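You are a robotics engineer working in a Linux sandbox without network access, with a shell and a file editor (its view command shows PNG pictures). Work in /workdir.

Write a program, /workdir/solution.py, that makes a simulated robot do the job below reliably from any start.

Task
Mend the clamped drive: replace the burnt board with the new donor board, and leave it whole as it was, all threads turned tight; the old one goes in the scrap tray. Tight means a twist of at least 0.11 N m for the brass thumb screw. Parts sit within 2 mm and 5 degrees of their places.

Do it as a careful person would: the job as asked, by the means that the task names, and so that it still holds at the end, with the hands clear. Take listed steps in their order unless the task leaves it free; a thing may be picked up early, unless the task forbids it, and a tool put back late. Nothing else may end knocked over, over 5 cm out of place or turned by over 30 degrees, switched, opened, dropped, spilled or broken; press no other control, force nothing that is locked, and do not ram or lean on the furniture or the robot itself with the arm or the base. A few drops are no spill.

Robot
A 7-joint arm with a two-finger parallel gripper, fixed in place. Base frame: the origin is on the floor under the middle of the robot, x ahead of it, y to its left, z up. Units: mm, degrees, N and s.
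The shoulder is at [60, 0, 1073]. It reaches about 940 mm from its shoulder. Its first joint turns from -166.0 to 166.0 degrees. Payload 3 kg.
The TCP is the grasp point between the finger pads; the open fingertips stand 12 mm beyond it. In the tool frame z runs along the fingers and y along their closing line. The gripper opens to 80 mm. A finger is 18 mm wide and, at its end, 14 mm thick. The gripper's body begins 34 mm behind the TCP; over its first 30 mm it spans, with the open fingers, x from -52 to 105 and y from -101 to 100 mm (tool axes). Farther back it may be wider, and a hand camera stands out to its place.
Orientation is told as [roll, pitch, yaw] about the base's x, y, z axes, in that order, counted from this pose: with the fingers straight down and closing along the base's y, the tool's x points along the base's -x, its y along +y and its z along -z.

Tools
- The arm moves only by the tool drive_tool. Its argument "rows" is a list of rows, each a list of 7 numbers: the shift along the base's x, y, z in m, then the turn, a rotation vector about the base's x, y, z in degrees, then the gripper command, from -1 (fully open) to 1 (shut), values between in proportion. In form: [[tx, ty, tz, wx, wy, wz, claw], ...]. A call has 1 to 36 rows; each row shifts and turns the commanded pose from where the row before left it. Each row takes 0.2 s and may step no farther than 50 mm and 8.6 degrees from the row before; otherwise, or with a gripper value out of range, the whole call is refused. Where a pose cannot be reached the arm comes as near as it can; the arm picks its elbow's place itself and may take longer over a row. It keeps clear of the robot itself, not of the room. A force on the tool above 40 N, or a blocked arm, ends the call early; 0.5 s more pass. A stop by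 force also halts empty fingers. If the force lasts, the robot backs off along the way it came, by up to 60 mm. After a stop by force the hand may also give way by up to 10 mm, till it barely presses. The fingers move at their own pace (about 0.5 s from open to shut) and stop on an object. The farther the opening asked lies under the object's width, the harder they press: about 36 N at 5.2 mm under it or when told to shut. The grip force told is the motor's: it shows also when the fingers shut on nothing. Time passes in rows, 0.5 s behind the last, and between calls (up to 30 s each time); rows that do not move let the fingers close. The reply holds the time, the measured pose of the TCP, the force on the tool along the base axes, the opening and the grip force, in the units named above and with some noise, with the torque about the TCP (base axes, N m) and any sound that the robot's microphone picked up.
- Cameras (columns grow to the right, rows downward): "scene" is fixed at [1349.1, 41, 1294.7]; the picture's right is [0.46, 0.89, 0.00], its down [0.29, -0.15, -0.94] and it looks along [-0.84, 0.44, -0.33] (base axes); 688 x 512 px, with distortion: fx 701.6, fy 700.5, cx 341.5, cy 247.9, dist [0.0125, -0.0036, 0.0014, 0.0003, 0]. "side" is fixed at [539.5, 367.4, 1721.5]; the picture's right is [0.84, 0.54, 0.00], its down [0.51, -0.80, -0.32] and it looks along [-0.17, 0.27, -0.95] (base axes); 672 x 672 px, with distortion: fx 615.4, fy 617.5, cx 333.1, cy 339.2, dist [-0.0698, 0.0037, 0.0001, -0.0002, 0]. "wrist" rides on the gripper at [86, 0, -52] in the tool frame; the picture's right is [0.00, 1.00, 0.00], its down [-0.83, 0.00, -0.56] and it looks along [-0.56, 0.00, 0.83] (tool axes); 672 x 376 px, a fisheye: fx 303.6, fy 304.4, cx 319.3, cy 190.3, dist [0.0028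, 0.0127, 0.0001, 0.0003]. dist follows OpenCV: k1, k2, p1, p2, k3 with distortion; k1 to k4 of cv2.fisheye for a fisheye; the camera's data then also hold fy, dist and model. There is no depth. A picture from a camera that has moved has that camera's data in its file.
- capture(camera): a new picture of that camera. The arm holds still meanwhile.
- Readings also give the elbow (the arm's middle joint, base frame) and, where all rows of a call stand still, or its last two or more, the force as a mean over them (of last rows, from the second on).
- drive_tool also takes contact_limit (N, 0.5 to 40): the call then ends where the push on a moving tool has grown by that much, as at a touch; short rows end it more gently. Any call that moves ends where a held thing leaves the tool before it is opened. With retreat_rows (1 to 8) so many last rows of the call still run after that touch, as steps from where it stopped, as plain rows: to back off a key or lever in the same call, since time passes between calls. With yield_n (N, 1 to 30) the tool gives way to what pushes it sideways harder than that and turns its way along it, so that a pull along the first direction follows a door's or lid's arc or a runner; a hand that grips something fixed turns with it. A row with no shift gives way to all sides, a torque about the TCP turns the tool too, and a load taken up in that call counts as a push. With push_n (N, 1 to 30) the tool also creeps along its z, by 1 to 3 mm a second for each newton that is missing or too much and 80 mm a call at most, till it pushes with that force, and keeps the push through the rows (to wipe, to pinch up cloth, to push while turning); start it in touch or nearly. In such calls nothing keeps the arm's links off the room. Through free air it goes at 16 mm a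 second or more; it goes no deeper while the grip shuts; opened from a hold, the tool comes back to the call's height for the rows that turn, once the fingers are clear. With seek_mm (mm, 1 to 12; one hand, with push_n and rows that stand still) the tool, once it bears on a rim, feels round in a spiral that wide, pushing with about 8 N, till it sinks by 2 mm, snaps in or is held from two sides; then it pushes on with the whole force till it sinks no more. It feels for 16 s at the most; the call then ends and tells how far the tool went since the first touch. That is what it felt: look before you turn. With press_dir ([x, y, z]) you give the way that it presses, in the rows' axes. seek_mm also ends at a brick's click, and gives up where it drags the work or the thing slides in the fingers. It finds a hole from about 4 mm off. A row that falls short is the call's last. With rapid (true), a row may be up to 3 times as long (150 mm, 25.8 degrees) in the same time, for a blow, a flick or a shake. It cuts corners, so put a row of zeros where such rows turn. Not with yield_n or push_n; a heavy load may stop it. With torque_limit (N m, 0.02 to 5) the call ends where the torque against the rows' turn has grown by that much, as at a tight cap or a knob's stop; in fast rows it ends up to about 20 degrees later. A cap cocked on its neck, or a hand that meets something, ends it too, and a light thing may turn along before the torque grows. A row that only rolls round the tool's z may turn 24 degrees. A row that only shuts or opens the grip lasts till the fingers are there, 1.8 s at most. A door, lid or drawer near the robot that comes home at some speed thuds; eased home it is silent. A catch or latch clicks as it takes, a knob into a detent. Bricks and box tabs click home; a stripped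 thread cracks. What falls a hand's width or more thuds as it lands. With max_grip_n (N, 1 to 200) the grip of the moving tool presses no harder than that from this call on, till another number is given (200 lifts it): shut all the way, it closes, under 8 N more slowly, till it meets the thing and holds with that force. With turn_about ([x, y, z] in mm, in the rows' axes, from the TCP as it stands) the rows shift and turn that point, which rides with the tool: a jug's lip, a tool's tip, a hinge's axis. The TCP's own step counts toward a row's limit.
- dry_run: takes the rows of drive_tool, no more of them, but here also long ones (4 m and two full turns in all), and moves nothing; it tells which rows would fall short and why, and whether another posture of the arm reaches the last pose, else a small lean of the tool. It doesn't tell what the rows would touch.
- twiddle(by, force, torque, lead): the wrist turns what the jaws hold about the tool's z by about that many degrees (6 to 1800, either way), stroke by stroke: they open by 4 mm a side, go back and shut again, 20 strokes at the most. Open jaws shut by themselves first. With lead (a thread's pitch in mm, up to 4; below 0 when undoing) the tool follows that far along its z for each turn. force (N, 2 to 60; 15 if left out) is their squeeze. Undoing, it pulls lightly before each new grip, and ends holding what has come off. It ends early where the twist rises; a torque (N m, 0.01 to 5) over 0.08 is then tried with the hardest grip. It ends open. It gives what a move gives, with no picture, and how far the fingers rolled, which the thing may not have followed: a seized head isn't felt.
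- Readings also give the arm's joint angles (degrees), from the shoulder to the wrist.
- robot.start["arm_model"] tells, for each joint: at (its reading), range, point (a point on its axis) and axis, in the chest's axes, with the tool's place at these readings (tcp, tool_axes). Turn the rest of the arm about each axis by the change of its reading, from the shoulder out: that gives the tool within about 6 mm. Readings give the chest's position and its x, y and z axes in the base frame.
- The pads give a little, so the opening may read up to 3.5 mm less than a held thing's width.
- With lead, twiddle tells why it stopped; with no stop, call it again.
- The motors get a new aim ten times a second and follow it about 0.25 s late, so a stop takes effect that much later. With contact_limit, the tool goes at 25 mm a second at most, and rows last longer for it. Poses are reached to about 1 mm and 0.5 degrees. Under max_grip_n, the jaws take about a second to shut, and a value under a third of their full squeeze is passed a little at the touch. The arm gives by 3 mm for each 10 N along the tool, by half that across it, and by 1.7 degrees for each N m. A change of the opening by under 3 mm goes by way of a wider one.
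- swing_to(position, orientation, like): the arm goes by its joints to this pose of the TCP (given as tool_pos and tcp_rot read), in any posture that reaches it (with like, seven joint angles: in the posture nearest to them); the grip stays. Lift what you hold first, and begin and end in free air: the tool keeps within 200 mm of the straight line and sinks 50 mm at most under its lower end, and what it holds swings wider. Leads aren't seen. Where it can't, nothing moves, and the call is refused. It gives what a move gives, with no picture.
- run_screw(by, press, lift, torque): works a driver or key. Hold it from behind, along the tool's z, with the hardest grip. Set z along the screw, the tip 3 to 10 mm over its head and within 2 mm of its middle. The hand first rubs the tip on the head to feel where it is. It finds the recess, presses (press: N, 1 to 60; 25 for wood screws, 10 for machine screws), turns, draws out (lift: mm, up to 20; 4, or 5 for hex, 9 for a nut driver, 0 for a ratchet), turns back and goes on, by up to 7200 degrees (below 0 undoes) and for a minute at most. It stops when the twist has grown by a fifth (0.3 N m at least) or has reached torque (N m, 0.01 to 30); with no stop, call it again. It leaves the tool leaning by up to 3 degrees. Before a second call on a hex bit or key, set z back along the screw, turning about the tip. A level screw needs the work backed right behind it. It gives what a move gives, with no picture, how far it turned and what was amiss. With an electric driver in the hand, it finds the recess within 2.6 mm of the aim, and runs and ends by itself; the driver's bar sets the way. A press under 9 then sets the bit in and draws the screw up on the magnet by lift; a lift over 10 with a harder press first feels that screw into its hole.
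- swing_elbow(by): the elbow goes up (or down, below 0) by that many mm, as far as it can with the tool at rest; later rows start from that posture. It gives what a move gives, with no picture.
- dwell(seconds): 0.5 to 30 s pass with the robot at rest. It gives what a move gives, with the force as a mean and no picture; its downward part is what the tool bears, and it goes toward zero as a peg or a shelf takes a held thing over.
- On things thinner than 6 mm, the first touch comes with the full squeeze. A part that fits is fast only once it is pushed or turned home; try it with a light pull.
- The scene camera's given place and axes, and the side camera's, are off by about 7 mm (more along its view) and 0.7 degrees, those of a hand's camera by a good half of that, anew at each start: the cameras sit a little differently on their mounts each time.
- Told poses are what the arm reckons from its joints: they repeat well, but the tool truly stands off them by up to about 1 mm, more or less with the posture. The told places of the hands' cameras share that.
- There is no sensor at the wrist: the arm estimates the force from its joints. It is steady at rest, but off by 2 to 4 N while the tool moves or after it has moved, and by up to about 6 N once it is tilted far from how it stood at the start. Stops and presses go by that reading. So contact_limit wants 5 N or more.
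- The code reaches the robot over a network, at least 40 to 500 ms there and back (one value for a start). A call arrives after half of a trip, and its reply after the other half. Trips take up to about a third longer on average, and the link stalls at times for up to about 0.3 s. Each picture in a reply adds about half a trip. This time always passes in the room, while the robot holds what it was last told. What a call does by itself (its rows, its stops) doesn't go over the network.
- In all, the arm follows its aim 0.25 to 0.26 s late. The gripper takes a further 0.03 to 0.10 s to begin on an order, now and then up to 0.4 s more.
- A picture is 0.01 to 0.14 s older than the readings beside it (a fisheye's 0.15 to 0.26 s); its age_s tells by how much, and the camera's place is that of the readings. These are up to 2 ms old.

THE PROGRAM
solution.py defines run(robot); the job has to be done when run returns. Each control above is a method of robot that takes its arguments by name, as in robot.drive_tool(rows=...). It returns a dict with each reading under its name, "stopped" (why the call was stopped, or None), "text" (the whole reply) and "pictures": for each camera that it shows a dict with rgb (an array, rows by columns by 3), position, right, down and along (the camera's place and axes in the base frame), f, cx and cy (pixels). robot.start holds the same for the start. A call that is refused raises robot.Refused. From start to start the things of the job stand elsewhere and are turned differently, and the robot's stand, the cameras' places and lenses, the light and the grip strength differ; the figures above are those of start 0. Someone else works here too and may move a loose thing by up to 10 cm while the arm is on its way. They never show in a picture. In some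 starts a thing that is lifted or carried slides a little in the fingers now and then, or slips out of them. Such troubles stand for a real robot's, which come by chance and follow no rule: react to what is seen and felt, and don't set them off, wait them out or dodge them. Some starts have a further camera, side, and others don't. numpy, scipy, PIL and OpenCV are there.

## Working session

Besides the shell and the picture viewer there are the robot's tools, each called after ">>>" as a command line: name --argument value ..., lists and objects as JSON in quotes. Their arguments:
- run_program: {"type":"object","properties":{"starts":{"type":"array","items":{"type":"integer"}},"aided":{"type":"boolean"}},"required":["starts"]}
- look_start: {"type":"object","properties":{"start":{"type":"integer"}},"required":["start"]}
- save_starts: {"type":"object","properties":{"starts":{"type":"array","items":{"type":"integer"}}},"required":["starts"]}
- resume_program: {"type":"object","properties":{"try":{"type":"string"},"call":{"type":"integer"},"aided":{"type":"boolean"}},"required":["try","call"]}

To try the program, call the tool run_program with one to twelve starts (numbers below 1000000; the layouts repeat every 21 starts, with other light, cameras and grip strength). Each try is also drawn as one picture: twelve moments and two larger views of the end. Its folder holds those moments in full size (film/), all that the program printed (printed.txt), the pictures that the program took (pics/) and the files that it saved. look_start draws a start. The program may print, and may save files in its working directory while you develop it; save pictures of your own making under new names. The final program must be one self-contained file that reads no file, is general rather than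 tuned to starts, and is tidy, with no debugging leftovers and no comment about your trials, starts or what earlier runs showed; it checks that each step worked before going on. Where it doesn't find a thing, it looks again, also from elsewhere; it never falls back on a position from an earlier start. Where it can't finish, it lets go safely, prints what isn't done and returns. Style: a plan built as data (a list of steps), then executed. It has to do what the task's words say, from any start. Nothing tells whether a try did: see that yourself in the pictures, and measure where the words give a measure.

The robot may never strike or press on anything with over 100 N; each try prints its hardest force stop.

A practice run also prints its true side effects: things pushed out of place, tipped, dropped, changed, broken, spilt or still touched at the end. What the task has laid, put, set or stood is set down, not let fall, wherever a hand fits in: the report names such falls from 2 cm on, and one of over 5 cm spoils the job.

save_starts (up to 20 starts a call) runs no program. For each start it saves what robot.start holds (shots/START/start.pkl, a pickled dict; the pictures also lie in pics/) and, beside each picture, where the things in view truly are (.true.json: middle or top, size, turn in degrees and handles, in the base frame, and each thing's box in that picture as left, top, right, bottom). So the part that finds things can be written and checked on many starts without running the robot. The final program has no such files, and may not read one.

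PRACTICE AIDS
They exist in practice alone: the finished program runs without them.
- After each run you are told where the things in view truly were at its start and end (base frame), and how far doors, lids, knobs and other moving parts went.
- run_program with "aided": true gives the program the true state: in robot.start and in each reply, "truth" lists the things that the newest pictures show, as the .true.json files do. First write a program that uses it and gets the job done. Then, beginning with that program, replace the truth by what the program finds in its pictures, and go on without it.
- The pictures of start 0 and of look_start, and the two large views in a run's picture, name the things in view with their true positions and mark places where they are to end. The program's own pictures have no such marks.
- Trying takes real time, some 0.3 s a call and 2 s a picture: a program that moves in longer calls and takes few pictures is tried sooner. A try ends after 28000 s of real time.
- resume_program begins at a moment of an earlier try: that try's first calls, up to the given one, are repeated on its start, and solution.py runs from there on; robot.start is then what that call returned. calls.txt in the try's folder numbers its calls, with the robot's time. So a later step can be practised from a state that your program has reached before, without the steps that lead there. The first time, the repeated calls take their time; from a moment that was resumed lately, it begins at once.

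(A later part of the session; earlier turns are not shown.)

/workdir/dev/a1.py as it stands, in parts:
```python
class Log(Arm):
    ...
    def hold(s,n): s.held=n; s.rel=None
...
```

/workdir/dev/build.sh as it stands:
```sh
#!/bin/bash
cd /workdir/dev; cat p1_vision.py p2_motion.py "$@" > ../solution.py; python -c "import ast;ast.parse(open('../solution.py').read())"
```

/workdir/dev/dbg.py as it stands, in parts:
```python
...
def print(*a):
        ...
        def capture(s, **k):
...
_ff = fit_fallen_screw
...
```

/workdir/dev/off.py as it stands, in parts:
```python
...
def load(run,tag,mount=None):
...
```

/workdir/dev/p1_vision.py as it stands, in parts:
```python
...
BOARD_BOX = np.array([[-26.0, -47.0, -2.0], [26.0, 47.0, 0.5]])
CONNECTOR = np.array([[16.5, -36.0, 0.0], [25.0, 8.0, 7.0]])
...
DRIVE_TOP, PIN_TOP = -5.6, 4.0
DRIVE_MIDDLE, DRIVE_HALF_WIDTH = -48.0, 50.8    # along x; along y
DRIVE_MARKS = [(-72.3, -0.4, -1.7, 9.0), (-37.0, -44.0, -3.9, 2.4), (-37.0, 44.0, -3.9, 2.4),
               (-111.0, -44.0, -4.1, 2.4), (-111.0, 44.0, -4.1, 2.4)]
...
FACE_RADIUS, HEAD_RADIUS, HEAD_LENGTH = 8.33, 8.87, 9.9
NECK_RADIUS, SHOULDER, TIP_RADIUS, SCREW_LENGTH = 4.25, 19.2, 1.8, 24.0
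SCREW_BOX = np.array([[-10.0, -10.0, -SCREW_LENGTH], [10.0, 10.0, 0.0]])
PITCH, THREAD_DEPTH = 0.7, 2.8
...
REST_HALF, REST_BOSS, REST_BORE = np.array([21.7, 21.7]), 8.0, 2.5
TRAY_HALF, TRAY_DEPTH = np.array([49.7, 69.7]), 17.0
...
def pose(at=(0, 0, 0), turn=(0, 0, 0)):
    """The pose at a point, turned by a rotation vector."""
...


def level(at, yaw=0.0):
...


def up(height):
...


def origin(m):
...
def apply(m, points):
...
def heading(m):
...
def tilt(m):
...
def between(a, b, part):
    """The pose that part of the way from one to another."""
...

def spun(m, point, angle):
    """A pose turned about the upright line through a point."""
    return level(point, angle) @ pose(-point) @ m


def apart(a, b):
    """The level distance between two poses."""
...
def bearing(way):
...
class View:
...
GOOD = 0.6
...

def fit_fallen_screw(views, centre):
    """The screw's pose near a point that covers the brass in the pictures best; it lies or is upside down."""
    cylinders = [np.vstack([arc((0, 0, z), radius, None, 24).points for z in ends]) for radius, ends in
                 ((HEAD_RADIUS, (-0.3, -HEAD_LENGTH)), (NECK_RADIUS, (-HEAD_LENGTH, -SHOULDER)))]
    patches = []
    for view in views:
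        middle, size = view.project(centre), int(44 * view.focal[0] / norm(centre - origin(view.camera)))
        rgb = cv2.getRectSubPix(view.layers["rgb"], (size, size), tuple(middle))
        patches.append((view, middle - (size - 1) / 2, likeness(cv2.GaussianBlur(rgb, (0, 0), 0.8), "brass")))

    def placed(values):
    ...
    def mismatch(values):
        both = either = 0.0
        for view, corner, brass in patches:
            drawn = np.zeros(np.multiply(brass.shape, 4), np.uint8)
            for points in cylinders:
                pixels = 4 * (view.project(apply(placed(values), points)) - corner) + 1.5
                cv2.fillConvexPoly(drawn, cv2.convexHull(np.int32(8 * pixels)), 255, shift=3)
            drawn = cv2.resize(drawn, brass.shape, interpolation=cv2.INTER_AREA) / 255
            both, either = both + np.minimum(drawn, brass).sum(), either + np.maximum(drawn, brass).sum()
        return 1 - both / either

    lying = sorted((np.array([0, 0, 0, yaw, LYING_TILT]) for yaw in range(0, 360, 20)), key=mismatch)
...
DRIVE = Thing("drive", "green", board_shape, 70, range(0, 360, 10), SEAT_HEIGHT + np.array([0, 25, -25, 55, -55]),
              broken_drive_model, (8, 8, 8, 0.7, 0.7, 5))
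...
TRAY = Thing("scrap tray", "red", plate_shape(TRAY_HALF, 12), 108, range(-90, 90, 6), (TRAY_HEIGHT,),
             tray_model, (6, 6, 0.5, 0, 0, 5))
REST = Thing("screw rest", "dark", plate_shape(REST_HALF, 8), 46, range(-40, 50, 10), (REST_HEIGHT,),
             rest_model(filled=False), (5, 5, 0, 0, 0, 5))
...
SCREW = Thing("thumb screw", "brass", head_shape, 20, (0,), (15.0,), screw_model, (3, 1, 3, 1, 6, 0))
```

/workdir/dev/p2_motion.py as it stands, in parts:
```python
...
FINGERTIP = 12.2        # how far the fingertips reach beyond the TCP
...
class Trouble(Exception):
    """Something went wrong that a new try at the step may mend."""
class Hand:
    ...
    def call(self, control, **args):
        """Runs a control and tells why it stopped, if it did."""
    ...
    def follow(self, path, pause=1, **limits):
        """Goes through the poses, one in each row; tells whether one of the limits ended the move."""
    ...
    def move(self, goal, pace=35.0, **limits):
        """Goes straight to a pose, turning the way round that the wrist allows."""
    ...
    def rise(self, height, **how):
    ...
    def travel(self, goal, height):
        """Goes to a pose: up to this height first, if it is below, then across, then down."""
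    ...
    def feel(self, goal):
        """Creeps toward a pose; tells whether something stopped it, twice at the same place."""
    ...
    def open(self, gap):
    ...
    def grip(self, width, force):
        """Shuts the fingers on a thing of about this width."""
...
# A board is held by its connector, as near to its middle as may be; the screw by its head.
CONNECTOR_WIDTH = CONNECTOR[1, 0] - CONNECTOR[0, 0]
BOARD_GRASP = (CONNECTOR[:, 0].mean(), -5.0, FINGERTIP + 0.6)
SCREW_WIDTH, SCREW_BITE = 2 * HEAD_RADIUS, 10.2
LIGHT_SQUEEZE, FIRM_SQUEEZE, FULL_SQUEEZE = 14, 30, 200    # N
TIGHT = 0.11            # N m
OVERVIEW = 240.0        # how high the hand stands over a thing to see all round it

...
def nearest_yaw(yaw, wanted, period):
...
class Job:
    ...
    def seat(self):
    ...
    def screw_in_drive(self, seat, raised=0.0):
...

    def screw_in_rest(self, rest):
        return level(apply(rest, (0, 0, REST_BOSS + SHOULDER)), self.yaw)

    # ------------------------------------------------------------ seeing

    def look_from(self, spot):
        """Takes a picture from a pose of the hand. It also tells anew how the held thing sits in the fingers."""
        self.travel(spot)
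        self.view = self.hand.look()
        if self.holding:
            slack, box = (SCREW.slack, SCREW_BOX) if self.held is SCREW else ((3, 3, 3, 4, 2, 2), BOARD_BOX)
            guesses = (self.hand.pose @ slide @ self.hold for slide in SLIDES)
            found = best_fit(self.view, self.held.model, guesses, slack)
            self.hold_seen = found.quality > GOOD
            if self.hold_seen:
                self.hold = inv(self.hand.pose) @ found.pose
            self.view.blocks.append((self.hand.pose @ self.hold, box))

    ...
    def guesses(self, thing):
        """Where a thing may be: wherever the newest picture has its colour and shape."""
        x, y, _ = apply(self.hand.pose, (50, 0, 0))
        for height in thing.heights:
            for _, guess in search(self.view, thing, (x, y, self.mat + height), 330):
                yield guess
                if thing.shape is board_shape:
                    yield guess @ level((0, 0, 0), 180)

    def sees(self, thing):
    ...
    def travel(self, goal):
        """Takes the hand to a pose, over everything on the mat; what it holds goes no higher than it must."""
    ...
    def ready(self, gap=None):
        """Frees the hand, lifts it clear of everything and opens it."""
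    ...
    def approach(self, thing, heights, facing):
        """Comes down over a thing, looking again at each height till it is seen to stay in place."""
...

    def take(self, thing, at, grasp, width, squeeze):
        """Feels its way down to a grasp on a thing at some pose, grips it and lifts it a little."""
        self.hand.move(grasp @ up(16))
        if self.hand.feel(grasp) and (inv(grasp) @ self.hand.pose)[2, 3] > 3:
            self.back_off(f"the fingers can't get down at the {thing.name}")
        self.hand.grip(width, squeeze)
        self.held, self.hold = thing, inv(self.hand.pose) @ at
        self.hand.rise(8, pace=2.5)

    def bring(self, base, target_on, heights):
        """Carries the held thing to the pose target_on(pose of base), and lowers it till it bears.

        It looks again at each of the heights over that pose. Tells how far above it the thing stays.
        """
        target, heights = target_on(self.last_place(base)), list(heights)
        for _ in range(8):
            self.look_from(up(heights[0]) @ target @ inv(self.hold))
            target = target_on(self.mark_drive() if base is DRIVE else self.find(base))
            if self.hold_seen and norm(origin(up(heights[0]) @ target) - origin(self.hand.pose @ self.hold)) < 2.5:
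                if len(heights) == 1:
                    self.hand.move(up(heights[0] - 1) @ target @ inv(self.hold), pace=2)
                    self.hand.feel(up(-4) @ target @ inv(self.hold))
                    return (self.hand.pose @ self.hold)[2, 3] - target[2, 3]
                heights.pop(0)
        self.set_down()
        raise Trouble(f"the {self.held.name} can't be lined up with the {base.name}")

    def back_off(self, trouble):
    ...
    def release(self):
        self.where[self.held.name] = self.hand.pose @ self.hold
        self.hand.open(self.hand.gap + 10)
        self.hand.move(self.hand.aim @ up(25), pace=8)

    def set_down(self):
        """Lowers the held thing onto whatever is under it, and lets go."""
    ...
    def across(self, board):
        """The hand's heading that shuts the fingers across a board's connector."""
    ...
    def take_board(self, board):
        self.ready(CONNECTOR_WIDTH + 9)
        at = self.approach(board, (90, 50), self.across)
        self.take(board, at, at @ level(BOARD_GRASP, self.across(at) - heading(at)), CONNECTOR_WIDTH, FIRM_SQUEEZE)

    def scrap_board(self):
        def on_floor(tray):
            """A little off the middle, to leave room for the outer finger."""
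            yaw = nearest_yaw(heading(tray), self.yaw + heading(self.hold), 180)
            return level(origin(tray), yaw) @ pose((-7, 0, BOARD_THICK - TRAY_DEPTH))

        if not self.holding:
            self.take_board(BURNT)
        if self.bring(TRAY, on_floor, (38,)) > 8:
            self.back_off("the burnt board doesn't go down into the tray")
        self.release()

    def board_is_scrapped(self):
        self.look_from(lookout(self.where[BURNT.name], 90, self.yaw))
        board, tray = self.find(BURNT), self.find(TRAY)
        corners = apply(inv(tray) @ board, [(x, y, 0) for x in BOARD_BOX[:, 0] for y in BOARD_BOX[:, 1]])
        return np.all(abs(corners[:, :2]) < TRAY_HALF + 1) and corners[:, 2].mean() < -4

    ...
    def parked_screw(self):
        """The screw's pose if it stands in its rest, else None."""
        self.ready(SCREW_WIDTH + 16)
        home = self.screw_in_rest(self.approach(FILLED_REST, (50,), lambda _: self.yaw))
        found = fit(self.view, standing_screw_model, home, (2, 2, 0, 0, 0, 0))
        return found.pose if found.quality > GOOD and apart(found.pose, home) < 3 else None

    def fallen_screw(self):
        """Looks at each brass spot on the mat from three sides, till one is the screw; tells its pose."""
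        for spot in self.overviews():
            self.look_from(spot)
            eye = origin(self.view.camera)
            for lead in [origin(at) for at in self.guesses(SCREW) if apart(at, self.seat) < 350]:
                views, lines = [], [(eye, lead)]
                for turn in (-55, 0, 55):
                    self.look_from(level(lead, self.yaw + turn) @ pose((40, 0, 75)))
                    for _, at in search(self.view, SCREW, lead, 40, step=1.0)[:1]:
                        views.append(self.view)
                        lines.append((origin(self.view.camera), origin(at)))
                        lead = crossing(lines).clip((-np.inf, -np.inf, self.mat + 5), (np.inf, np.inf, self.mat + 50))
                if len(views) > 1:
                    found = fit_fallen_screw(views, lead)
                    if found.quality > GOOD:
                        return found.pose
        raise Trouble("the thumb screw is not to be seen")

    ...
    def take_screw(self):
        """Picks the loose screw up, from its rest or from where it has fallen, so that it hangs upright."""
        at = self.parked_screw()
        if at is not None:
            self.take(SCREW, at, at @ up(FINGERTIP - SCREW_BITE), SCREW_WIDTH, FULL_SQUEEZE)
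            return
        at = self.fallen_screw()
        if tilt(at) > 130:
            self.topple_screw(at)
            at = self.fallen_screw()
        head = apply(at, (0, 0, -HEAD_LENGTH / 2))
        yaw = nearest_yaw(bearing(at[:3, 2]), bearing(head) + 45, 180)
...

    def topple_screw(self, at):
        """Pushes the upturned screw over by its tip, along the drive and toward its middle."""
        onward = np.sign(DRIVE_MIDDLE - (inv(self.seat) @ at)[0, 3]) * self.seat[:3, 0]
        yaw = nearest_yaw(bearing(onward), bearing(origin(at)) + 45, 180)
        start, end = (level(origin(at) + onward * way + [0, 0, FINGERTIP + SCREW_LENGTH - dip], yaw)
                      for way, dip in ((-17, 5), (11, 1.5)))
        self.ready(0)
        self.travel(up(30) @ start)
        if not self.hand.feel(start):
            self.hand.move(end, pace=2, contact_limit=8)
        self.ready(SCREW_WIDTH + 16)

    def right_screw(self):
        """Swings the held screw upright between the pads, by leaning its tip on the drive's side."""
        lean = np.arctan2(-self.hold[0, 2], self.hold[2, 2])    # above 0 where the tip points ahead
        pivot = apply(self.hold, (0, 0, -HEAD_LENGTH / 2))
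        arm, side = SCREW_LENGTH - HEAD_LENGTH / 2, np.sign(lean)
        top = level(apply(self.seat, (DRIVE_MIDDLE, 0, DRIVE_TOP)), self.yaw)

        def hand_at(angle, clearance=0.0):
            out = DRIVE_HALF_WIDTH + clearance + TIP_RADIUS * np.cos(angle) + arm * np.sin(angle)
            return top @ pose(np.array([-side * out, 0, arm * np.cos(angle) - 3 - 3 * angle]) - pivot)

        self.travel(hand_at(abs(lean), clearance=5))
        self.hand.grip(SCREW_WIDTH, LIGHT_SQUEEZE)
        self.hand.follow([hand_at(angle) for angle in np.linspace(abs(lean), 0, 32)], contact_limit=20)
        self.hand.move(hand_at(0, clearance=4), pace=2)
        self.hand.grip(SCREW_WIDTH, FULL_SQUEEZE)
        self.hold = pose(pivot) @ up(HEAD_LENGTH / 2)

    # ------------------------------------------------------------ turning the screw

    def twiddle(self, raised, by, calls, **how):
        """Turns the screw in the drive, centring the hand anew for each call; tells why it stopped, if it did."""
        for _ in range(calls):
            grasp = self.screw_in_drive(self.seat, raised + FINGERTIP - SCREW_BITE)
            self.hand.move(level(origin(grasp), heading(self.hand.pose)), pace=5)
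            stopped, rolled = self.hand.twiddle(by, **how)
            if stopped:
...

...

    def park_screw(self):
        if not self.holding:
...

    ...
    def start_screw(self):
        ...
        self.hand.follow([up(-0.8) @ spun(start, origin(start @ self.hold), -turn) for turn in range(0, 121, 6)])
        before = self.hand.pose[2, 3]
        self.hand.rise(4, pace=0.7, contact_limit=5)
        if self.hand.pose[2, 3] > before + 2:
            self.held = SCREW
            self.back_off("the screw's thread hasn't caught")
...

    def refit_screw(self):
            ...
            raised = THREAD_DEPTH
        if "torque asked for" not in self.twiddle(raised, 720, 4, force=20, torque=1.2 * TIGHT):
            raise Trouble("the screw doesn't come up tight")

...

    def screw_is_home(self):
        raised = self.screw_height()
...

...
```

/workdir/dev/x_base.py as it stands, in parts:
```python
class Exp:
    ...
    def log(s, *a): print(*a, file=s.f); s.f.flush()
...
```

```bash
cd /workdir/runs/026_start26; cut -c1-220 log.txt
```

```text
start [446.7 682.6 808. ] 29.6 28.3 0.2 [0.2, 0.9, 0.2] [-0.14, 0.13, -0.06] 89.0 None 
grip [446.6 682.8 808. ] 29.6 16.8 44.2 [0.6, 1.7, 0.3] [-0.22, 0.19, -0.04] 89.0 None 
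undo [446.9 682.6 808.1] 89.4 16.8 43.8 [0.4, 0.9, 0.1] [-0.05, 0.19, 0.08] 149.0 None 
open [446.9 682.6 808.1] 89.9 27.8 0.0 [0.0, 1.0, 0.1] [-0.11, 0.29, 0.09] 149.0 None 
grip4 [446.9 682.6 808.2] 89.9 17.5 5.5 [-0.1, 0.7, 0.0] [-0.1, 0.23, 0.05] 149.0 None 
  turn30 [446.8 682.7 808.1] 59.9 17.5 5.1 [-0.6, 1.3, -0.3] [-0.35, 0.04, -0.27] 119.0 None 
  turn60 [446.5 682.7 808.1] 29.7 17.5 5.2 [-0.4, 2.0, -1.2] [-0.18, -0.06, -0.13] 108.0 None 
  open [446.5 682.7 808.1] 29.7 27.6 0.0 [-0.3, 1.5, -1.2] [-0.12, 0.0, -0.08] 108.0 None 
grip8 [447.1 681.9 808.9] 89.6 17.5 7.9 [1.2, 1.2, -0.6] [-0.18, 0.19, -0.16] 108.0 None 
  turn30 [446.5 681.8 808.8] 59.5 17.5 8.4 [0.2, 0.1, 0.1] [-0.15, 0.19, -0.04] 100.0 None 
  turn60 [446.3 682.2 808.4] 29.8 17.5 8.0 [-1.7, 0.3, -0.7] [-0.2, 0.23, -0.08] 98.0 None 
  open [447.2 682.2 808.6] 29.8 28.3 0.0 [1.0, 1.0, -0.8] [-0.12, 0.19, -0.13] 98.0 None 
grip12 [446.8 681.9 808.4] 89.5 17.2 11.7 [1.3, 0.0, -0.2] [-0.01, 0.23, -0.07] 98.0 None 
  turn30 [446.5 681.3 808.6] 59.6 17.2 11.6 [0.8, 0.6, -0.1] [-0.2, 0.31, -0.06] 95.0 None 
  turn60 [446.4 682.7 808.5] 29.4 17.2 11.5 [1.7, 4.0, -0.6] [-0.33, 0.21, -0.09] 94.0 None 
  open [446.6 682.5 808.2] 29.4 28.3 0.1 [0.9, 0.2, -0.3] [-0.23, 0.14, -0.14] 94.0 None 
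grip16 [447.3 682.  808.4] 89.5 17.2 13.2 [0.6, 0.3, 0.6] [-0.18, 0.19, -0.19] 94.0 None 
  turn30 [446.3 681.9 808.3] 59.7 17.2 12.4 [0.1, 0.8, 0.9] [-0.27, 0.23, -0.05] 92.0 None 
  turn60 [446.8 682.9 808.5] 29.7 17.2 12.7 [2.2, 5.1, -0.1] [-0.12, 0.34, -0.28] 91.0 None 
  open [446.8 682.9 808.5] 29.7 28.3 0.2 [1.4, 0.2, -0.1] [-0.08, 0.28, -0.2] 91.0 None 
grip20 [447.1 682.7 808.2] 89.7 17.0 17.0 [0.8, 0.9, -0.4] [-0.21, 0.16, -0.04] 91.0 None 
  turn30 [446.8 682.6 808.2] 59.6 17.2 17.9 [-0.5, -1.1, 0.8] [-0.08, -0.04, -0.2] 89.0 None 
  turn60 [446.4 682.5 808.1] 29.9 17.0 17.4 [-2.9, 0.7, 0.1] [-0.03, 0.1, -0.21] 88.0 None 
  open [447.  682.3 808.3] 29.9 28.1 0.0 [-0.4, 0.8, 0.1] [-0.2, 0.11, -0.26] 88.0 None 
grip26 [447.  682.4 808.7] 89.8 16.8 23.5 [0.9, 0.6, 1.4] [-0.29, 0.19, 0.01] 88.0 None 
  turn30 [446.9 682.7 808.7] 59.6 17.0 24.3 [1.0, 1.2, -0.2] [-0.3, 0.21, 0.0] 86.0 None 
  turn60 [446.1 682.4 808.5] 29.7 17.0 23.7 [-2.5, -0.2, 0.6] [-0.17, 0.23, 0.07] 84.0 None 
  open [447.3 682.2 808.7] 29.7 28.1 0.1 [0.0, 1.1, 0.8] [-0.27, 0.14, 0.02] 84.0 None 
grip200 [447.1 682.1 808.3] 89.7 16.8 44.2 [2.0, 1.7, -0.2] [-0.14, 0.22, -0.05] 84.0 None 
  turn30 [446.8 682.4 808.3] 59.7 16.8 44.3 [0.6, 1.4, 0.2] [-0.2, 0.26, -0.03] 75.0 None 
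  turn60 [446.4 682.6 808.3] 29.8 16.8 44.2 [-0.3, 0.7, 0.4] [-0.2, 0.19, 0.04] 73.0 None 
  open [446.5 682.6 808.4] 29.8 27.8 0.2 [-0.1, 0.5, 0.4] [-0.2, 0.1, -0.09] 73.0 None 
grip200 [447.  681.9 808. ] 89.6 16.8 44.3 [0.5, 1.4, -0.5] [-0.06, 0.16, -0.15] 73.0 None 
  turn30 [446.8 682.3 808. ] 59.9 16.8 44.0 [1.5, 1.9, 0.6] [-0.1, 0.15, -0.1] 71.0 None 
  turn60 [446.4 682.5 808. ] 29.9 16.8 44.2 [-1.4, -0.4, 1.9] [-0.01, 0.31, -0.06] 69.0 None 
  open [447.1 682.3 808.3] 29.9 27.6 0.0 [0.8, -0.1, 1.1] [-0.06, 0.16, -0.06] 69.0 None 
```

```bash
cd /workdir/dev; cat > x4.py <<'E'
def run(robot):
    e = Exp(robot); h = e.h
    def t(tag):
        m = h.reading['moment']; gf = h.reading['grasp_force']
        r = e.r.capture(camera='wrist'); s = [t for t in r['truth'] if t['name'] == 'brass thumb screw']
        e.log(tag, '%.1f' % heading(h.pose), h.gap, gf, m[2], s and (s[0]['yaw']), (h.reading['stopped'] or '')[:110], h.reading.get('sound', ''))
    def turn(by, n=None, **lim):
        a = h.aim; n = n or int(abs(by) / 3)
        rows = [[0, 0, 0, 0, 0, by / n, float(h.claw)]] * n
        h.call('drive_tool', rows=rows, **lim)
    def home():
        h.open(28); h.move(level((446.9, 682.6, 808.1), 89.7), pace=8)
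    home()
    for lim in (0.7, 0.45, 0.3, 0.22, 0.16, 0.12, 0.08):
        for rep in range(2):
            turn(-45, torque_limit=lim); t('free %.2f' % lim); home()
            h.grip(SCREW_WIDTH, 200); turn(-45, torque_limit=lim); t('   held %.2f' % lim); home()
E
./build.sh x_base.py x4.py; cd ../runs; grep -h "grasp_force" -r 021_start10/log.txt | head -1; python - <<'E'
import glob,pickle
for r in sorted(glob.glob('/workdir/runs/0[12]*_start*')):
    g=[pickle.load(open(f,'rb')).get('grasp_force',0) for f in sorted(glob.glob(r+'/snap_*.pkl'))[5:12]]
    if g: print(r.split('/')[-1], max(g), end=' | ')
E
```

```text
010_start1 0.2 | 010_start2 0.3 | 010_start3 0.1 | 010_start4 0.1 | 010_start5 0.2 | 010_start9 0.1 | 011_start10 0.2 | 011_start11 0.2 | 011_start12 0.1 | 011_start13 0.1 | 011_start14 0.1 | 011_start6 0.1 | 011_start7 0.1 | 011_start8 0.1 | 012_start1 39.3 | 013_start1 39.7 | 013_start2 39.1 | 014_start10 0.2 | 014_start13 0.1 | 014_start2 0.2 | 014_start3 0.2 | 014_start6 0.1 | 015_start0 36.0 | 015_start10 41.7 | 015_start12 39.3 | 015_start14 0.1 | 015_start15 36.4 | 015_start16 41.3 | 015_start17 35.6 | 015_start18 40.0 | 015_start19 41.4 | 015_start3 37.6 | 015_start7 40.4 | 015_start8 44.1 | 020_start14 30.8 | 021_start10 42.2 | 021_start14 39.4 | 021_start15 36.0 | 021_start3 37.0 | 023_start21 0.1 | 023_start22 0.1 | 023_start23 0.1 | 023_start24 0.1 | 023_start25 50.0 | 023_start26 44.4 | 
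```

>>> resume_program --try "023_start26" --call 165 --aided true

```text
start 26: the program ran to its end; ended at 721 s after 129 calls; force stops 0; side effects: none; picture: runs/027_start26/film.png
truly, at the start (base frame, mm): donor board middle [248.0, 642.0, 770.0], turned 14.0 degrees; brass thumb screw middle [447.0, 683.0, 795.0], turned 0.0 degrees; burnt board middle [445.0, 685.0, 790.0], turned 0.0 degrees; scrap tray top [577.0, 590.0, 756.0], turned 0.0 degrees; screw rest middle [380.0, 540.0, 759.0], turned 0.0 degrees; scrap tray middle [577.0, 590.0, 763.0], turned 0.0 degrees
truly, at the end (base frame, mm): donor board middle [445.0, 685.0, 790.0], turned 0.0 degrees; brass thumb screw middle [447.0, 683.0, 795.0], turned 55.0 degrees; burnt board middle [570.0, 590.0, 760.0], turned 0.0 degrees; scrap tray top [577.0, 590.0, 756.0], turned 0.0 degrees; screw rest middle [380.0, 540.0, 759.0], turned 0.0 degrees; scrap tray middle [577.0, 590.0, 763.0], turned 0.0 degrees; board rest middle [248.0, 642.0, 759.0], turned 14.0 degrees; yellow cloth middle [733.0, 615.0, 768.0], its own corners [[814.0, 595.0, 757.0], [755.0, 560.0, 751.0], [668.0, 531.0, 757.0], [737.0, 745.0, 751.0]], 35% lying open; leaflet middle [360.0, 1001.0, 883.0], turned 4.0 degrees; ribbed case lid middle [55.0, 685.0, 758.0], turned 12.0 degrees
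```

```bash
cd /workdir/runs/027_start26; cut -c1-220 log.txt
```

```text
free 0.70 44.8 28.3 0.0 -0.01 89.0  
   held 0.70 44.8 16.8 44.0 0.0 71.0  
free 0.70 44.5 27.8 0.1 0.05 71.0  
   held 0.70 45.1 16.8 44.1 -0.01 69.0  
free 0.45 44.5 27.6 0.1 -0.1 69.0  
   held 0.45 44.9 16.8 44.2 -0.05 67.0  
free 0.45 44.4 27.6 0.1 -0.17 67.0  
   held 0.45 45.1 16.8 44.7 0.1 64.0  
free 0.30 44.5 27.6 0.0 -0.11 64.0  
   held 0.30 54.7 16.8 43.7 -0.01 62.0 stopped in row 13: the torque grew by the amount asked; the commanded pose is now the measured one 
free 0.30 44.8 27.8 0.1 -0.07 62.0  
   held 0.30 45.0 16.8 44.3 0.08 60.0  
free 0.22 44.8 27.6 0.1 0.01 60.0  
   held 0.22 44.7 16.8 43.9 0.03 58.0  
free 0.22 44.4 27.6 0.1 -0.16 58.0  
   held 0.22 51.1 16.8 43.7 -0.12 57.0 stopped in row 14: the torque grew by the amount asked; the commanded pose is now the measured one 
free 0.16 45.0 27.6 0.0 -0.14 57.0  
   held 0.16 65.2 16.8 44.0 -0.05 56.0 stopped in row 9: the torque grew by the amount asked; the commanded pose is now the measured one 
free 0.16 44.7 27.6 0.1 -0.1 56.0  
   held 0.16 60.3 16.8 44.4 -0.3 55.0 stopped in row 11: the torque grew by the amount asked; the commanded pose is now the measured one 
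free 0.12 45.2 27.6 0.0 -0.18 55.0  
   held 0.12 83.9 16.8 43.8 -0.11 55.0 stopped in row 3: the torque grew by the amount asked; the commanded pose is now the measured one 
free 0.12 44.7 27.6 0.0 -0.24 55.0  
   held 0.12 87.5 16.8 43.9 -0.1 55.0 stopped in row 3: the torque grew by the amount asked; the commanded pose is now the measured one 
free 0.08 44.9 27.6 0.0 -0.19 55.0  
   held 0.08 88.7 16.8 43.7 -0.16 55.0 stopped in row 2: the torque grew by the amount asked; the commanded pose is now the measured one 
free 0.08 44.7 27.8 0.2 -0.17 55.0  
   held 0.08 82.7 16.8 44.1 -0.38 55.0 stopped in row 4: the torque grew by the amount asked; the commanded pose is now the measured one 
```

```bash
cd /workdir/dev; cat > x4.py <<'E'
def run(robot):
    e = Exp(robot); h = e.h
    def yaw():
        r = e.r.capture(camera='wrist'); return [t for t in r['truth'] if t['name'] == 'brass thumb screw'][0]['yaw']
    def t(tag):
        e.log(tag, '%.1f' % heading(h.pose), h.gap, h.reading['grasp_force'], yaw(), (h.reading['stopped'] or '')[:50], h.reading.get('sound', ''))
    def turn(by, n=None, **lim):
        a = h.aim; n = n or int(abs(by) / 3)
        rows = [[0, 0, 0, 0, 0, by / n, float(h.claw)]] * n
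        h.call('drive_tool', rows=rows, **lim)
    def home(y=89.7):
        h.open(28); h.move(level((446.9, 682.6, 808.1), y), pace=8)
    for lim in (0.03, 0.05, 0.07, 0.09, 0.11, 0.11, 0.13, 0.15, 0.18):
        home(60); h.grip(SCREW_WIDTH, 200); turn(122 - yaw(), 10); home(); h.grip(SCREW_WIDTH, 200); t('from')
        turn(-54, 36, torque_limit=lim); t('   lim %.2f' % lim)
E
./build.sh x_base.py x4.py
```

```text
(no output)
```

>>> resume_program --try "023_start26" --call 165 --aided true

```text
start 26: the program ran to its end; ended at 664 s after 100 calls; force stops 0; side effects: swap screw is still touched; picture: runs/028_start26/film.png
truly, at the start (base frame, mm): donor board middle [248.0, 642.0, 770.0], turned 14.0 degrees; brass thumb screw middle [447.0, 683.0, 795.0], turned 0.0 degrees; burnt board middle [445.0, 685.0, 790.0], turned 0.0 degrees; scrap tray top [577.0, 590.0, 756.0], turned 0.0 degrees; screw rest middle [380.0, 540.0, 759.0], turned 0.0 degrees; scrap tray middle [577.0, 590.0, 763.0], turned 0.0 degrees
truly, at the end (base frame, mm): donor board middle [445.0, 685.0, 790.0], turned 0.0 degrees; brass thumb screw middle [447.0, 683.0, 795.0], turned 76.0 degrees; burnt board middle [570.0, 590.0, 760.0], turned 0.0 degrees; scrap tray top [577.0, 590.0, 756.0], turned 0.0 degrees; screw rest middle [380.0, 540.0, 759.0], turned 0.0 degrees; scrap tray middle [577.0, 590.0, 763.0], turned 0.0 degrees; board rest middle [248.0, 642.0, 759.0], turned 14.0 degrees; yellow cloth middle [733.0, 615.0, 768.0], its own corners [[814.0, 595.0, 757.0], [755.0, 560.0, 751.0], [668.0, 531.0, 757.0], [737.0, 745.0, 751.0]], 35% lying open; leaflet middle [360.0, 1001.0, 883.0], turned 4.0 degrees; ribbed case lid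 middle [55.0, 685.0, 758.0], turned 12.0 degrees
```

```bash
cd /workdir/runs/028_start26; cut -c1-220 log.txt
```

```text
from 90.0 16.8 43.6 122.0  
   lim 0.03 61.8 16.8 44.2 94.0 stopped in row 20: the torque grew by the amount a 
from 89.9 16.8 43.8 121.0  
   lim 0.05 62.8 16.8 43.8 94.0 stopped in row 20: the torque grew by the amount a 
from 89.8 16.8 43.8 121.0  
   lim 0.07 63.8 16.8 43.9 95.0 stopped in row 19: the torque grew by the amount a 
from 89.8 16.8 44.4 122.0  
   lim 0.09 56.6 16.8 44.1 89.0 stopped in row 24: the torque grew by the amount a 
from 89.7 16.8 44.5 122.0  
   lim 0.11 79.7 16.8 44.1 112.0 stopped in row 8: the torque grew by the amount as 
from 90.1 16.8 44.4 122.0  
   lim 0.11 53.5 16.8 44.2 86.0 stopped in row 26: the torque grew by the amount a 
from 89.7 16.6 44.2 122.0  
   lim 0.13 36.0 16.8 43.8 76.0 stopped in row 36: the torque grew by the amount a 
from 89.6 16.8 44.1 122.0  
   lim 0.15 50.2 16.8 44.0 83.0 stopped in row 28: the torque grew by the amount a 
from 89.5 16.8 43.8 122.0  
   lim 0.18 35.6 16.8 44.1 76.0  
```

```bash
cd /workdir/dev; grep -E "twidd|SCREW_H" ../runs/021_start15/log.txt | tail -9 | cut -c1-200; cat > x4.py <<'E'
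def run(robot):
    e = Exp(robot); h = e.h
    at = origin(h.pose)
    def yaw():
        r = e.r.capture(camera='wrist'); return [t for t in r['truth'] if t['name'] == 'brass thumb screw'][0]['yaw']
    def turn(by, n=None, **lim):
        n = n or int(abs(by) / 3); a = heading(h.pose)
        rows = [[0, 0, 0, 0, 0, by / n, float(h.claw)]] * n
        s = h.call('drive_tool', rows=rows, **lim)
        if 'sound' in h.reading['text'] or 'crack' in h.reading['text']: e.log(h.reading['text'])
        return '%s%.0f' % ('*' if s else '', a - heading(h.pose))
    def home(y=110):
        h.open(28); h.move(level(at, y), pace=8); h.grip(SCREW_WIDTH, 200)
    e.log('first', yaw())
    for rep in range(3):
        home(50); turn(60); home(50); turn(60); home(50); turn(60)
        e.log('loosened', yaw(), h.reading['grasp_force'])
        for k in range(9):
            home(); r = turn(-60, (20, 12, 8)[rep], torque_limit=0.11); e.log('  ', r, yaw())
    for k in range(25):
        home(); r = turn(-90, 12); e.log('plain', r, yaw())
    h.open(30)
E
./build.sh x_base.py x4.py
```

```text
      SCREW_HEIGHT None true [380.0, 440.0, 773.0] y-3 t0
107 drive twiddle<refit_screw t273 [446.6, 583.4, 812.4] [0.2, 0.1, -29.9] g 29.6 F [-0.7, 0.2, -0.7] Mz -0.06  
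108 twidd twiddle<twiddle<refit_screw t320 [446.8, 583.4, 811.0] [0.2, 0.6, -30.5] g 27.7 F [0.2, 0.4, 0.8] Mz 0.14  720.0
109 drive twiddle<refit_screw t321 [446.8, 583.4, 810.1] [-0.2, 0.0, -30.5] g 27.7 F [-0.8, -1.5, 0.4] Mz 0.15  
110 twidd twiddle<twiddle<refit_screw t376 [447.0, 582.7, 808.0] [0.1, 0.8, 103.3] g 28.1 F [-0.6, 0.1, 0.4] Mz -0.05 the twist at the wrist rose to the torque asked for 624.0
      SCREW_HEIGHT -0.2644842695982561 true [447.0, 583.0, 795.0] y-36 t0
116 drive twiddle<tighten_screw t382 [446.3, 583.5, 808.7] [-0.2, 0.0, 90.1] g 33.8 F [0.2, 1.0, 1.1] Mz 0.11  
117 twidd twiddle<twiddle<tighten_screw t394 [446.8, 583.9, 808.9] [0.1, 0.1, 79.0] g 27.7 F [0.9, 0.1, -0.6] Mz 0.03 the twist at the wrist rose to the torque asked for 2.0
      SCREW_HEIGHT -0.21176694356609005 true [447.0, 583.0, 795.0] y-46 t0
```

>>> resume_program --try "021_start15" --call 116 --aided true

```text
start 15: the program ran to its end; ended at 958 s after 302 calls; force stops 0; side effects: none; picture: runs/029_start15/film.png
truly, at the start (base frame, mm): donor board middle [271.0, 442.0, 770.0], turned -9.0 degrees; brass thumb screw middle [447.0, 583.0, 795.0], turned 0.0 degrees; burnt board middle [445.0, 585.0, 790.0], turned 0.0 degrees; scrap tray top [577.0, 490.0, 756.0], turned 0.0 degrees
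truly, at the end (base frame, mm): donor board middle [445.0, 585.0, 790.0], turned 0.0 degrees; brass thumb screw middle [447.0, 583.0, 795.0], turned -84.0 degrees; burnt board middle [570.0, 490.0, 760.0], turned 0.0 degrees; scrap tray top [577.0, 490.0, 756.0], turned 0.0 degrees; screw rest middle [380.0, 440.0, 759.0], turned 0.0 degrees; scrap tray middle [577.0, 490.0, 763.0], turned 0.0 degrees; board rest middle [271.0, 442.0, 759.0], turned -9.0 degrees; yellow cloth middle [733.0, 515.0, 768.0], its own corners [[814.0, 495.0, 757.0], [755.0, 460.0, 751.0], [668.0, 431.0, 757.0], [737.0, 645.0, 751.0]], 35% lying open; leaflet middle [393.0, 888.0, 883.0], turned 3.0 degrees; ribbed case lid middle [55.0, 585.0, 758.0], turned 12.0 degrees
```

```bash
cd /workdir/runs/029_start15; cut -c1-220 log.txt | tr '\n' ';' | sed 's/loosened/\nloosened/g; s/  */ /g'
```

```text
first -36.0;
loosened 144.0 35.9; *30 115.0; *36 78.0; *4 74.0; *50 25.0; *4 21.0; *45 -25.0; *14 -39.0; *15 -49.0; *4 -49.0;
loosened 131.0 36.1; 60 70.0; 60 6.0; *47 -35.0; *6 -42.0; *2 -43.0; *2 -44.0; *11 -49.0; *3 -48.0; *1 -47.0;
loosened 132.0 35.6; *4 128.0; *26 102.0; *22 80.0; 60 20.0; *40 -21.0; *4 -25.0; *55 -49.0; *1 -44.0; *3 -45.0;plain 90 -53.0;plain 90 -56.0;plain 90 -58.0;plain 90 -59.0;plain 90 -61.0;plain 90 -63.0;plain 90 -65.0;plain 90 -66.0;plain 90 -67.0;plain 90 -69.0;plain 90 -70.0;plain 90 -72.0;plain 90 -73.0;plain 90 -74.0;plain 90 -75.0;plain 90 -76.0;plain 90 -77.0;plain 90 -78.0;plain 90 -79.0;plain 90 -80.0;plain 90 -81.0;plain 90 -82.0;plain 90 -83.0;plain 89 -83.0;plain 89 -84.0;
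```

```bash
cd /workdir/dev; cp p1_vision.py bak2_p1.py; cp p2_motion.py bak2_p2.py; python - <<'E'
import re
def sub(s, a, b):
    assert s.count(a) == 1, (s.count(a), a)
    return s.replace(a, b)
p = open('p1_vision.py').read()
p = sub(p, "DRIVE_MIDDLE, DRIVE_HALF_WIDTH = -48.0, 50.8    # along x; along y\n",
 "DRIVE_MIDDLE, DRIVE_HALF = -48.0, np.array([73.5, 50.8])\n")
p = sub(p, '''def spun(m, point, angle):''', '''def steadied(m, most=10.0):
    """A pose with its tilt cut down to so many degrees."""
    return between(level(origin(m), heading(m)), m, most / max(tilt(m), most))


def spun(m, point, angle):''')
p = sub(p, '''def fit_fallen_screw(views, centre):
    """The screw's pose near a point that covers the brass in the pictures best; it lies or is upside down."""''',
'''def fit_fallen_screw(views, centre, floor):
    """The screw's pose, near a point and above the floor, that covers the brass in the pictures best."""''')
p = sub(p, '''        return 1 - both / either
''', '''        sunk = floor - apply(placed(values), np.vstack(cylinders + [(0, 0, -SCREW_LENGTH)]))[:, 2].min()
        return 1 - both / either + 0.03 * max(sunk - 1.5, 0)
''')
open('p1_vision.py', 'w').write(p)

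p = open('p2_motion.py').read()
p = sub(p, '''CONNECTOR_WIDTH = CONNECTOR[1, 0] - CONNECTOR[0, 0]
BOARD_GRASP = (CONNECTOR[:, 0].mean(), -5.0, FINGERTIP + 0.6)
''', '''CONNECTOR_WIDTH, CONNECTOR_LENGTH, _ = CONNECTOR[1] - CONNECTOR[0]
BOARD_GRASP = (CONNECTOR[:, 0].mean(), -5.0, 0.6)
''')
p = sub(p, '''            slack, box = (SCREW.slack, SCREW_BOX) if self.held is SCREW else ((3, 3, 3, 4, 2, 2), BOARD_BOX)
''', '''            slack, box, good = ((SCREW.slack, SCREW_BOX, GOOD + 0.15) if self.held is SCREW
                                else ((3, 3, 3, 4, 2, 2), BOARD_BOX, GOOD))
''')
p = sub(p, "self.hold_seen = found.quality > GOOD\n", "self.hold_seen = found.quality > good\n")
p = sub(p, '''    def screw_in_rest(self, rest):
        return level(apply(rest, (0, 0, REST_BOSS + SHOULDER)), self.yaw)
''', '''    def screw_in_rest(self, rest):
        return level(apply(rest, (0, 0, REST_BOSS + SHOULDER)), self.yaw)

    def on_mat(self, at):
        ahead, aside, _ = origin(inv(level(origin(self.seat), self.yaw)) @ at)
        return -300 < ahead < 150 and abs(aside) < 380

    def room_at(self, point):
        """How far a point is from the nearest of the drive, the screw's rest and the tray."""
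        outlines = [(self.seat @ pose((DRIVE_MIDDLE, 0, 0)), DRIVE_HALF + 10)]
        outlines += [(self.where[thing.name], half) for thing, half in ((REST, REST_HALF), (TRAY, TRAY_HALF))
                     if thing.name in self.where]
        return min(norm(np.maximum(abs(apply(inv(at), point)[:2]) - half, 0)) for at, half in outlines)
''')
p = sub(p, '''                yield guess
                if thing.shape is board_shape:
                    yield guess @ level((0, 0, 0), 180)
''', '''                if thing is DRIVE or self.on_mat(guess):
                    yield guess
                    if thing.shape is board_shape:
                        yield guess @ level((0, 0, 0), 180)
''')
p = sub(p, '''    def take(self, thing, at, grasp, width, squeeze):
        """Feels its way down to a grasp on a thing at some pose, grips it and lifts it a little."""
        self.hand.move(grasp @ up(16))
        if self.hand.feel(grasp) and (inv(grasp) @ self.hand.pose)[2, 3] > 3:
            self.back_off(f"the fingers can't get down at the {thing.name}")
''', '''    def take(self, thing, at, grasp, width, squeeze, leeway=3.0):
        """Feels its way down to a grasp on a thing at some pose, grips it and lifts it a little."""
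        if self.hand.move(grasp @ up(16), pace=5, contact_limit=15) or self.hand.feel(grasp):
            if norm(origin(grasp) - origin(self.hand.pose)) > leeway:
                self.back_off(f"the fingers can't get down at the {thing.name}")
''')
p = sub(p, '''        self.where[self.held.name] = self.hand.pose @ self.hold
        self.hand.open''', '''        self.where[self.held.name], self.held = self.hand.pose @ self.hold, None
        self.hand.open''')
p = sub(p, '''        self.set_down()
        raise Trouble(f"the {self.held.name} can't be lined up with the {base.name}")
''', '''        self.set_down()
        raise Trouble(f"the load can't be lined up with the {base.name}")
''')
p = sub(p, '''        at = self.approach(board, (90, 50), self.across)
        self.take(board, at, at @ level(BOARD_GRASP, self.across(at) - heading(at)), CONNECTOR_WIDTH, FIRM_SQUEEZE)
''', '''        at = self.approach(board, (90, 50), self.across)
        if abs(at[2, 0]) > 0.2:
            self.lay_flat(board, at)
            raise Trouble(f"the {board.name} had to be laid flat first")
        grasp = steadied(at @ pose(BOARD_GRASP)) @ level((0, 0, FINGERTIP), self.across(at) - heading(at))
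        self.take(board, at, grasp, CONNECTOR_WIDTH, FIRM_SQUEEZE)

    def lay_flat(self, board, at):
        """Takes a board that leans sideways by its connector's ends, and sets it down in a free place."""
        yaw = nearest_yaw(heading(at), self.yaw - 10, 180)
        foot = steadied(at @ pose((CONNECTOR[0, 0], CONNECTOR[:, 1].mean(), 1)))
        grasp = foot @ level((8, 0, FINGERTIP), yaw - heading(at))
        self.hand.open(CONNECTOR_LENGTH + 8)
        self.travel(grasp @ up(50))
        self.take(board, at, grasp, CONNECTOR_LENGTH, FULL_SQUEEZE, leeway=5)
        work = level(origin(self.seat), self.yaw)
        place = max(apply(work, FREE_PLACES), key=lambda point: min(self.room_at(point), 55))
        self.travel(steadied(level(place, nearest_yaw(self.yaw + 90, heading(at), 180)) @ inv(self.hold)))
        self.set_down()
''')
p = sub(p, '''OVERVIEW = 240.0 ''', '''FREE_PLACES = [(-120, -20, 0), (-110, -120, 0), (20, -100, 0)]    # ahead of the drive's seat, and to its left
OVERVIEW = 240.0 ''')
p = sub(p, "apart(found.pose, home) < 3 else", "apart(found.pose, home) < 2.5 else")
p = sub(p, "for lead in [origin(at) for at in self.guesses(SCREW) if apart(at, self.seat) < 350]:", "for lead in [origin(at) for at in self.guesses(SCREW)]:")
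p = sub(p, "fit_fallen_screw(views, lead)", "fit_fallen_screw(views, lead, self.mat)")
p = sub(p, '''            self.topple_screw(at)
            at = self.fallen_screw()
''', '''            self.topple_screw(at)
            raise Trouble("the screw had to be pushed over first")
''')
a = p.index("    def topple_screw"); b = p.index("    # ------------------------------------------------------------ turning the screw")
p = p[:a] + '''    def topple_screw(self, at):
        """Pushes the upturned screw over by its tip, the way that has most room."""
        tip = apply(at, (0, 0, -SCREW_LENGTH))
        inward = np.sign(DRIVE_MIDDLE - (inv(self.seat) @ at)[0, 3]) * self.seat[:3, 0]
        onward = max((apply(level((0, 0, 0), turn), inward) for turn in range(0, 360, 45)),
                     key=lambda way: min(self.room_at(tip - 15 * way), 15) + min(self.room_at(tip + 20 * way), 35))
        yaw = nearest_yaw(bearing(onward), bearing(tip) + 45, 180)
        start, end = (level(tip + onward * way + [0, 0, FINGERTIP - dip], yaw) for way, dip in ((-17, 5), (11, 1.5)))
        self.ready(0)
        self.travel(up(30) @ start)
        if not self.hand.feel(start):
            self.hand.move(end, pace=2, contact_limit=8)

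    def right_screw(self):
        """Swings the held screw upright between the pads, by leaning its tip on the drive's side."""
        lean = np.arctan2(-self.hold[0, 2], self.hold[2, 2])    # above 0 where the tip points ahead
        side, lean = np.sign(lean), abs(lean)
        pivot = apply(self.hold, (0, 0, -HEAD_LENGTH / 2))
        to_tip, to_shoulder = SCREW_LENGTH - HEAD_LENGTH / 2, SHOULDER - HEAD_LENGTH / 2
        top = level(apply(self.seat, (DRIVE_MIDDLE, 0, DRIVE_TOP)), self.yaw)

        def hand_at(angle, clearance):
            cos, sin = np.cos(angle), np.sin(angle)
            out = DRIVE_HALF[1] + max(TIP_RADIUS * cos + to_tip * sin, NECK_RADIUS * cos + to_shoulder * sin)
            depth = min(7.5 + 5 * angle, 13)
            return top @ pose(np.array([-side * (out + clearance), 0, to_tip * cos - depth]) - pivot)

        self.travel(hand_at(lean, 6))
        self.hand.feel(hand_at(lean, -3))
        touch = -side * (inv(hand_at(lean, 0)) @ self.hand.pose)[0, 3]
        self.hand.grip(SCREW_WIDTH, LIGHT_SQUEEZE)
        self.hand.follow([hand_at(lean * part, (touch - 1.2) * part) for part in np.linspace(1, 0, 32)],
                         contact_limit=20)
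        self.hand.move(hand_at(0, 4), pace=2)
        self.hand.grip(SCREW_WIDTH, FULL_SQUEEZE)
        self.hold = pose(pivot) @ up(HEAD_LENGTH / 2)

''' + p[b:]
a = p.index("    def twiddle(self, raised"); b = p.index("    def park_screw")
p = p[:a] + '''    def reach_round_screw(self, raised, yaw):
        """Brings the open fingers to both sides of the screw's head in the drive."""
        grasp = self.screw_in_drive(self.seat, raised + FINGERTIP - SCREW_BITE)
        self.hand.move(level(origin(grasp), yaw), pace=6)

    def twiddle(self, raised, by, calls, **how):
        """Turns the screw in the drive, centring the hand anew for each call; tells why it stopped, if it did."""
        for _ in range(calls):
            self.reach_round_screw(raised, heading(self.hand.pose))
            stopped, rolled = self.hand.twiddle(by, **how)
            if stopped:
                return stopped
            raised = np.clip(raised - PITCH * rolled / 360, 0, THREAD_DEPTH)
        return ""

    def lifts_out(self):
        """Tries the gripped screw with a light pull."""
        before = self.hand.pose[2, 3]
        self.hand.rise(4, pace=0.7, contact_limit=5)
        return self.hand.pose[2, 3] > before + 2

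    def undo_screw(self, raised):
        """Takes the screw out of the drive; one that stands high may be loose already."""
        self.held = None
        if raised > THREAD_DEPTH - 0.8:
            self.reach_round_screw(THREAD_DEPTH, self.yaw)
            self.hand.grip(SCREW_WIDTH, FULL_SQUEEZE)
            if not self.lifts_out():
                self.hand.open(SCREW_WIDTH + 12)
        if not self.hand.width:
            self.twiddle(raised, -720, 3, force=40)
        if not self.hand.width:
            raise Trouble("the screw doesn't come off")
        self.held, self.hold = SCREW, up(SCREW_BITE - FINGERTIP)
        self.hand.grip(SCREW_WIDTH, FULL_SQUEEZE)

''' + p[b:]
p = sub(p, '''        before = self.hand.pose[2, 3]
        self.hand.rise(4, pace=0.7, contact_limit=5)
        if self.hand.pose[2, 3] > before + 2:
            self.held = SCREW''', '''        if self.lifts_out():
            self.held = SCREW''')
a = p.index('''        if "torque asked for" not in self.twiddle(raised, 720, 4'''); b = p.index("    def screw_is_home")
p = p[:a] + '''        self.twiddle(raised, 720, 3, force=20, torque=1.2 * TIGHT)

    def tighten_screw(self):
        """Turns till the twist is well over tight; since that is only roughly felt, then till the pads slip."""
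        self.held = None
        self.ready(SCREW_WIDTH + 16)
        if "torque asked for" not in self.twiddle(0.0, 360, 3, force=60, torque=1.5 * TIGHT):
            raise Trouble("the screw doesn't come up tight")
        for _ in range(2):
            self.reach_round_screw(0.0, self.yaw + 45)
            self.hand.grip(SCREW_WIDTH, FULL_SQUEEZE)
            self.hand.move(spun(self.hand.aim, origin(self.hand.aim), -90), pace=6)
            self.hand.open(SCREW_WIDTH + 12)

''' + p[b:]
open('p2_motion.py', 'w').write(p)
d = open('dbg.py').read()
d = sub(d, "def fit_fallen_screw(views, centre):\n    r = _ff(views, centre)", "def fit_fallen_screw(views, centre, floor):\n    r = _ff(views, centre, floor)")
open('dbg.py', 'w').write(d)
E
grep -n "DRIVE_HALF_WIDTH" p*.py; ./build.sh dbg.py inject.py; grep -n "tries\|Step(" p2_motion.py
```

```text
577:        """Sets the held screw into its thread, gives it a first part turn and tries it with a light pull."""
626:Step = namedtuple("Step", "aim action check tries")
628:    Step("find the drive", Job.find_drive, None, 2),
629:    Step("measure the drive's place", Job.measure_drive, None, 3),
630:    Step("undo the thumb screw and stand it in its rest", Job.park_screw, Job.screw_is_parked, 7),
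631:    Step("lay the burnt board in the scrap tray", Job.scrap_board, Job.board_is_scrapped, 6),
632:    Step("seat the donor board on the drive", Job.seat_donor, Job.donor_is_seated, 7),
633:    Step("turn the thumb screw in", Job.refit_screw, Job.screw_is_home, 8),
634:    Step("tighten the thumb screw", Job.tighten_screw, Job.screw_is_home, 3),
639:    for _ in range(step.tries):
```

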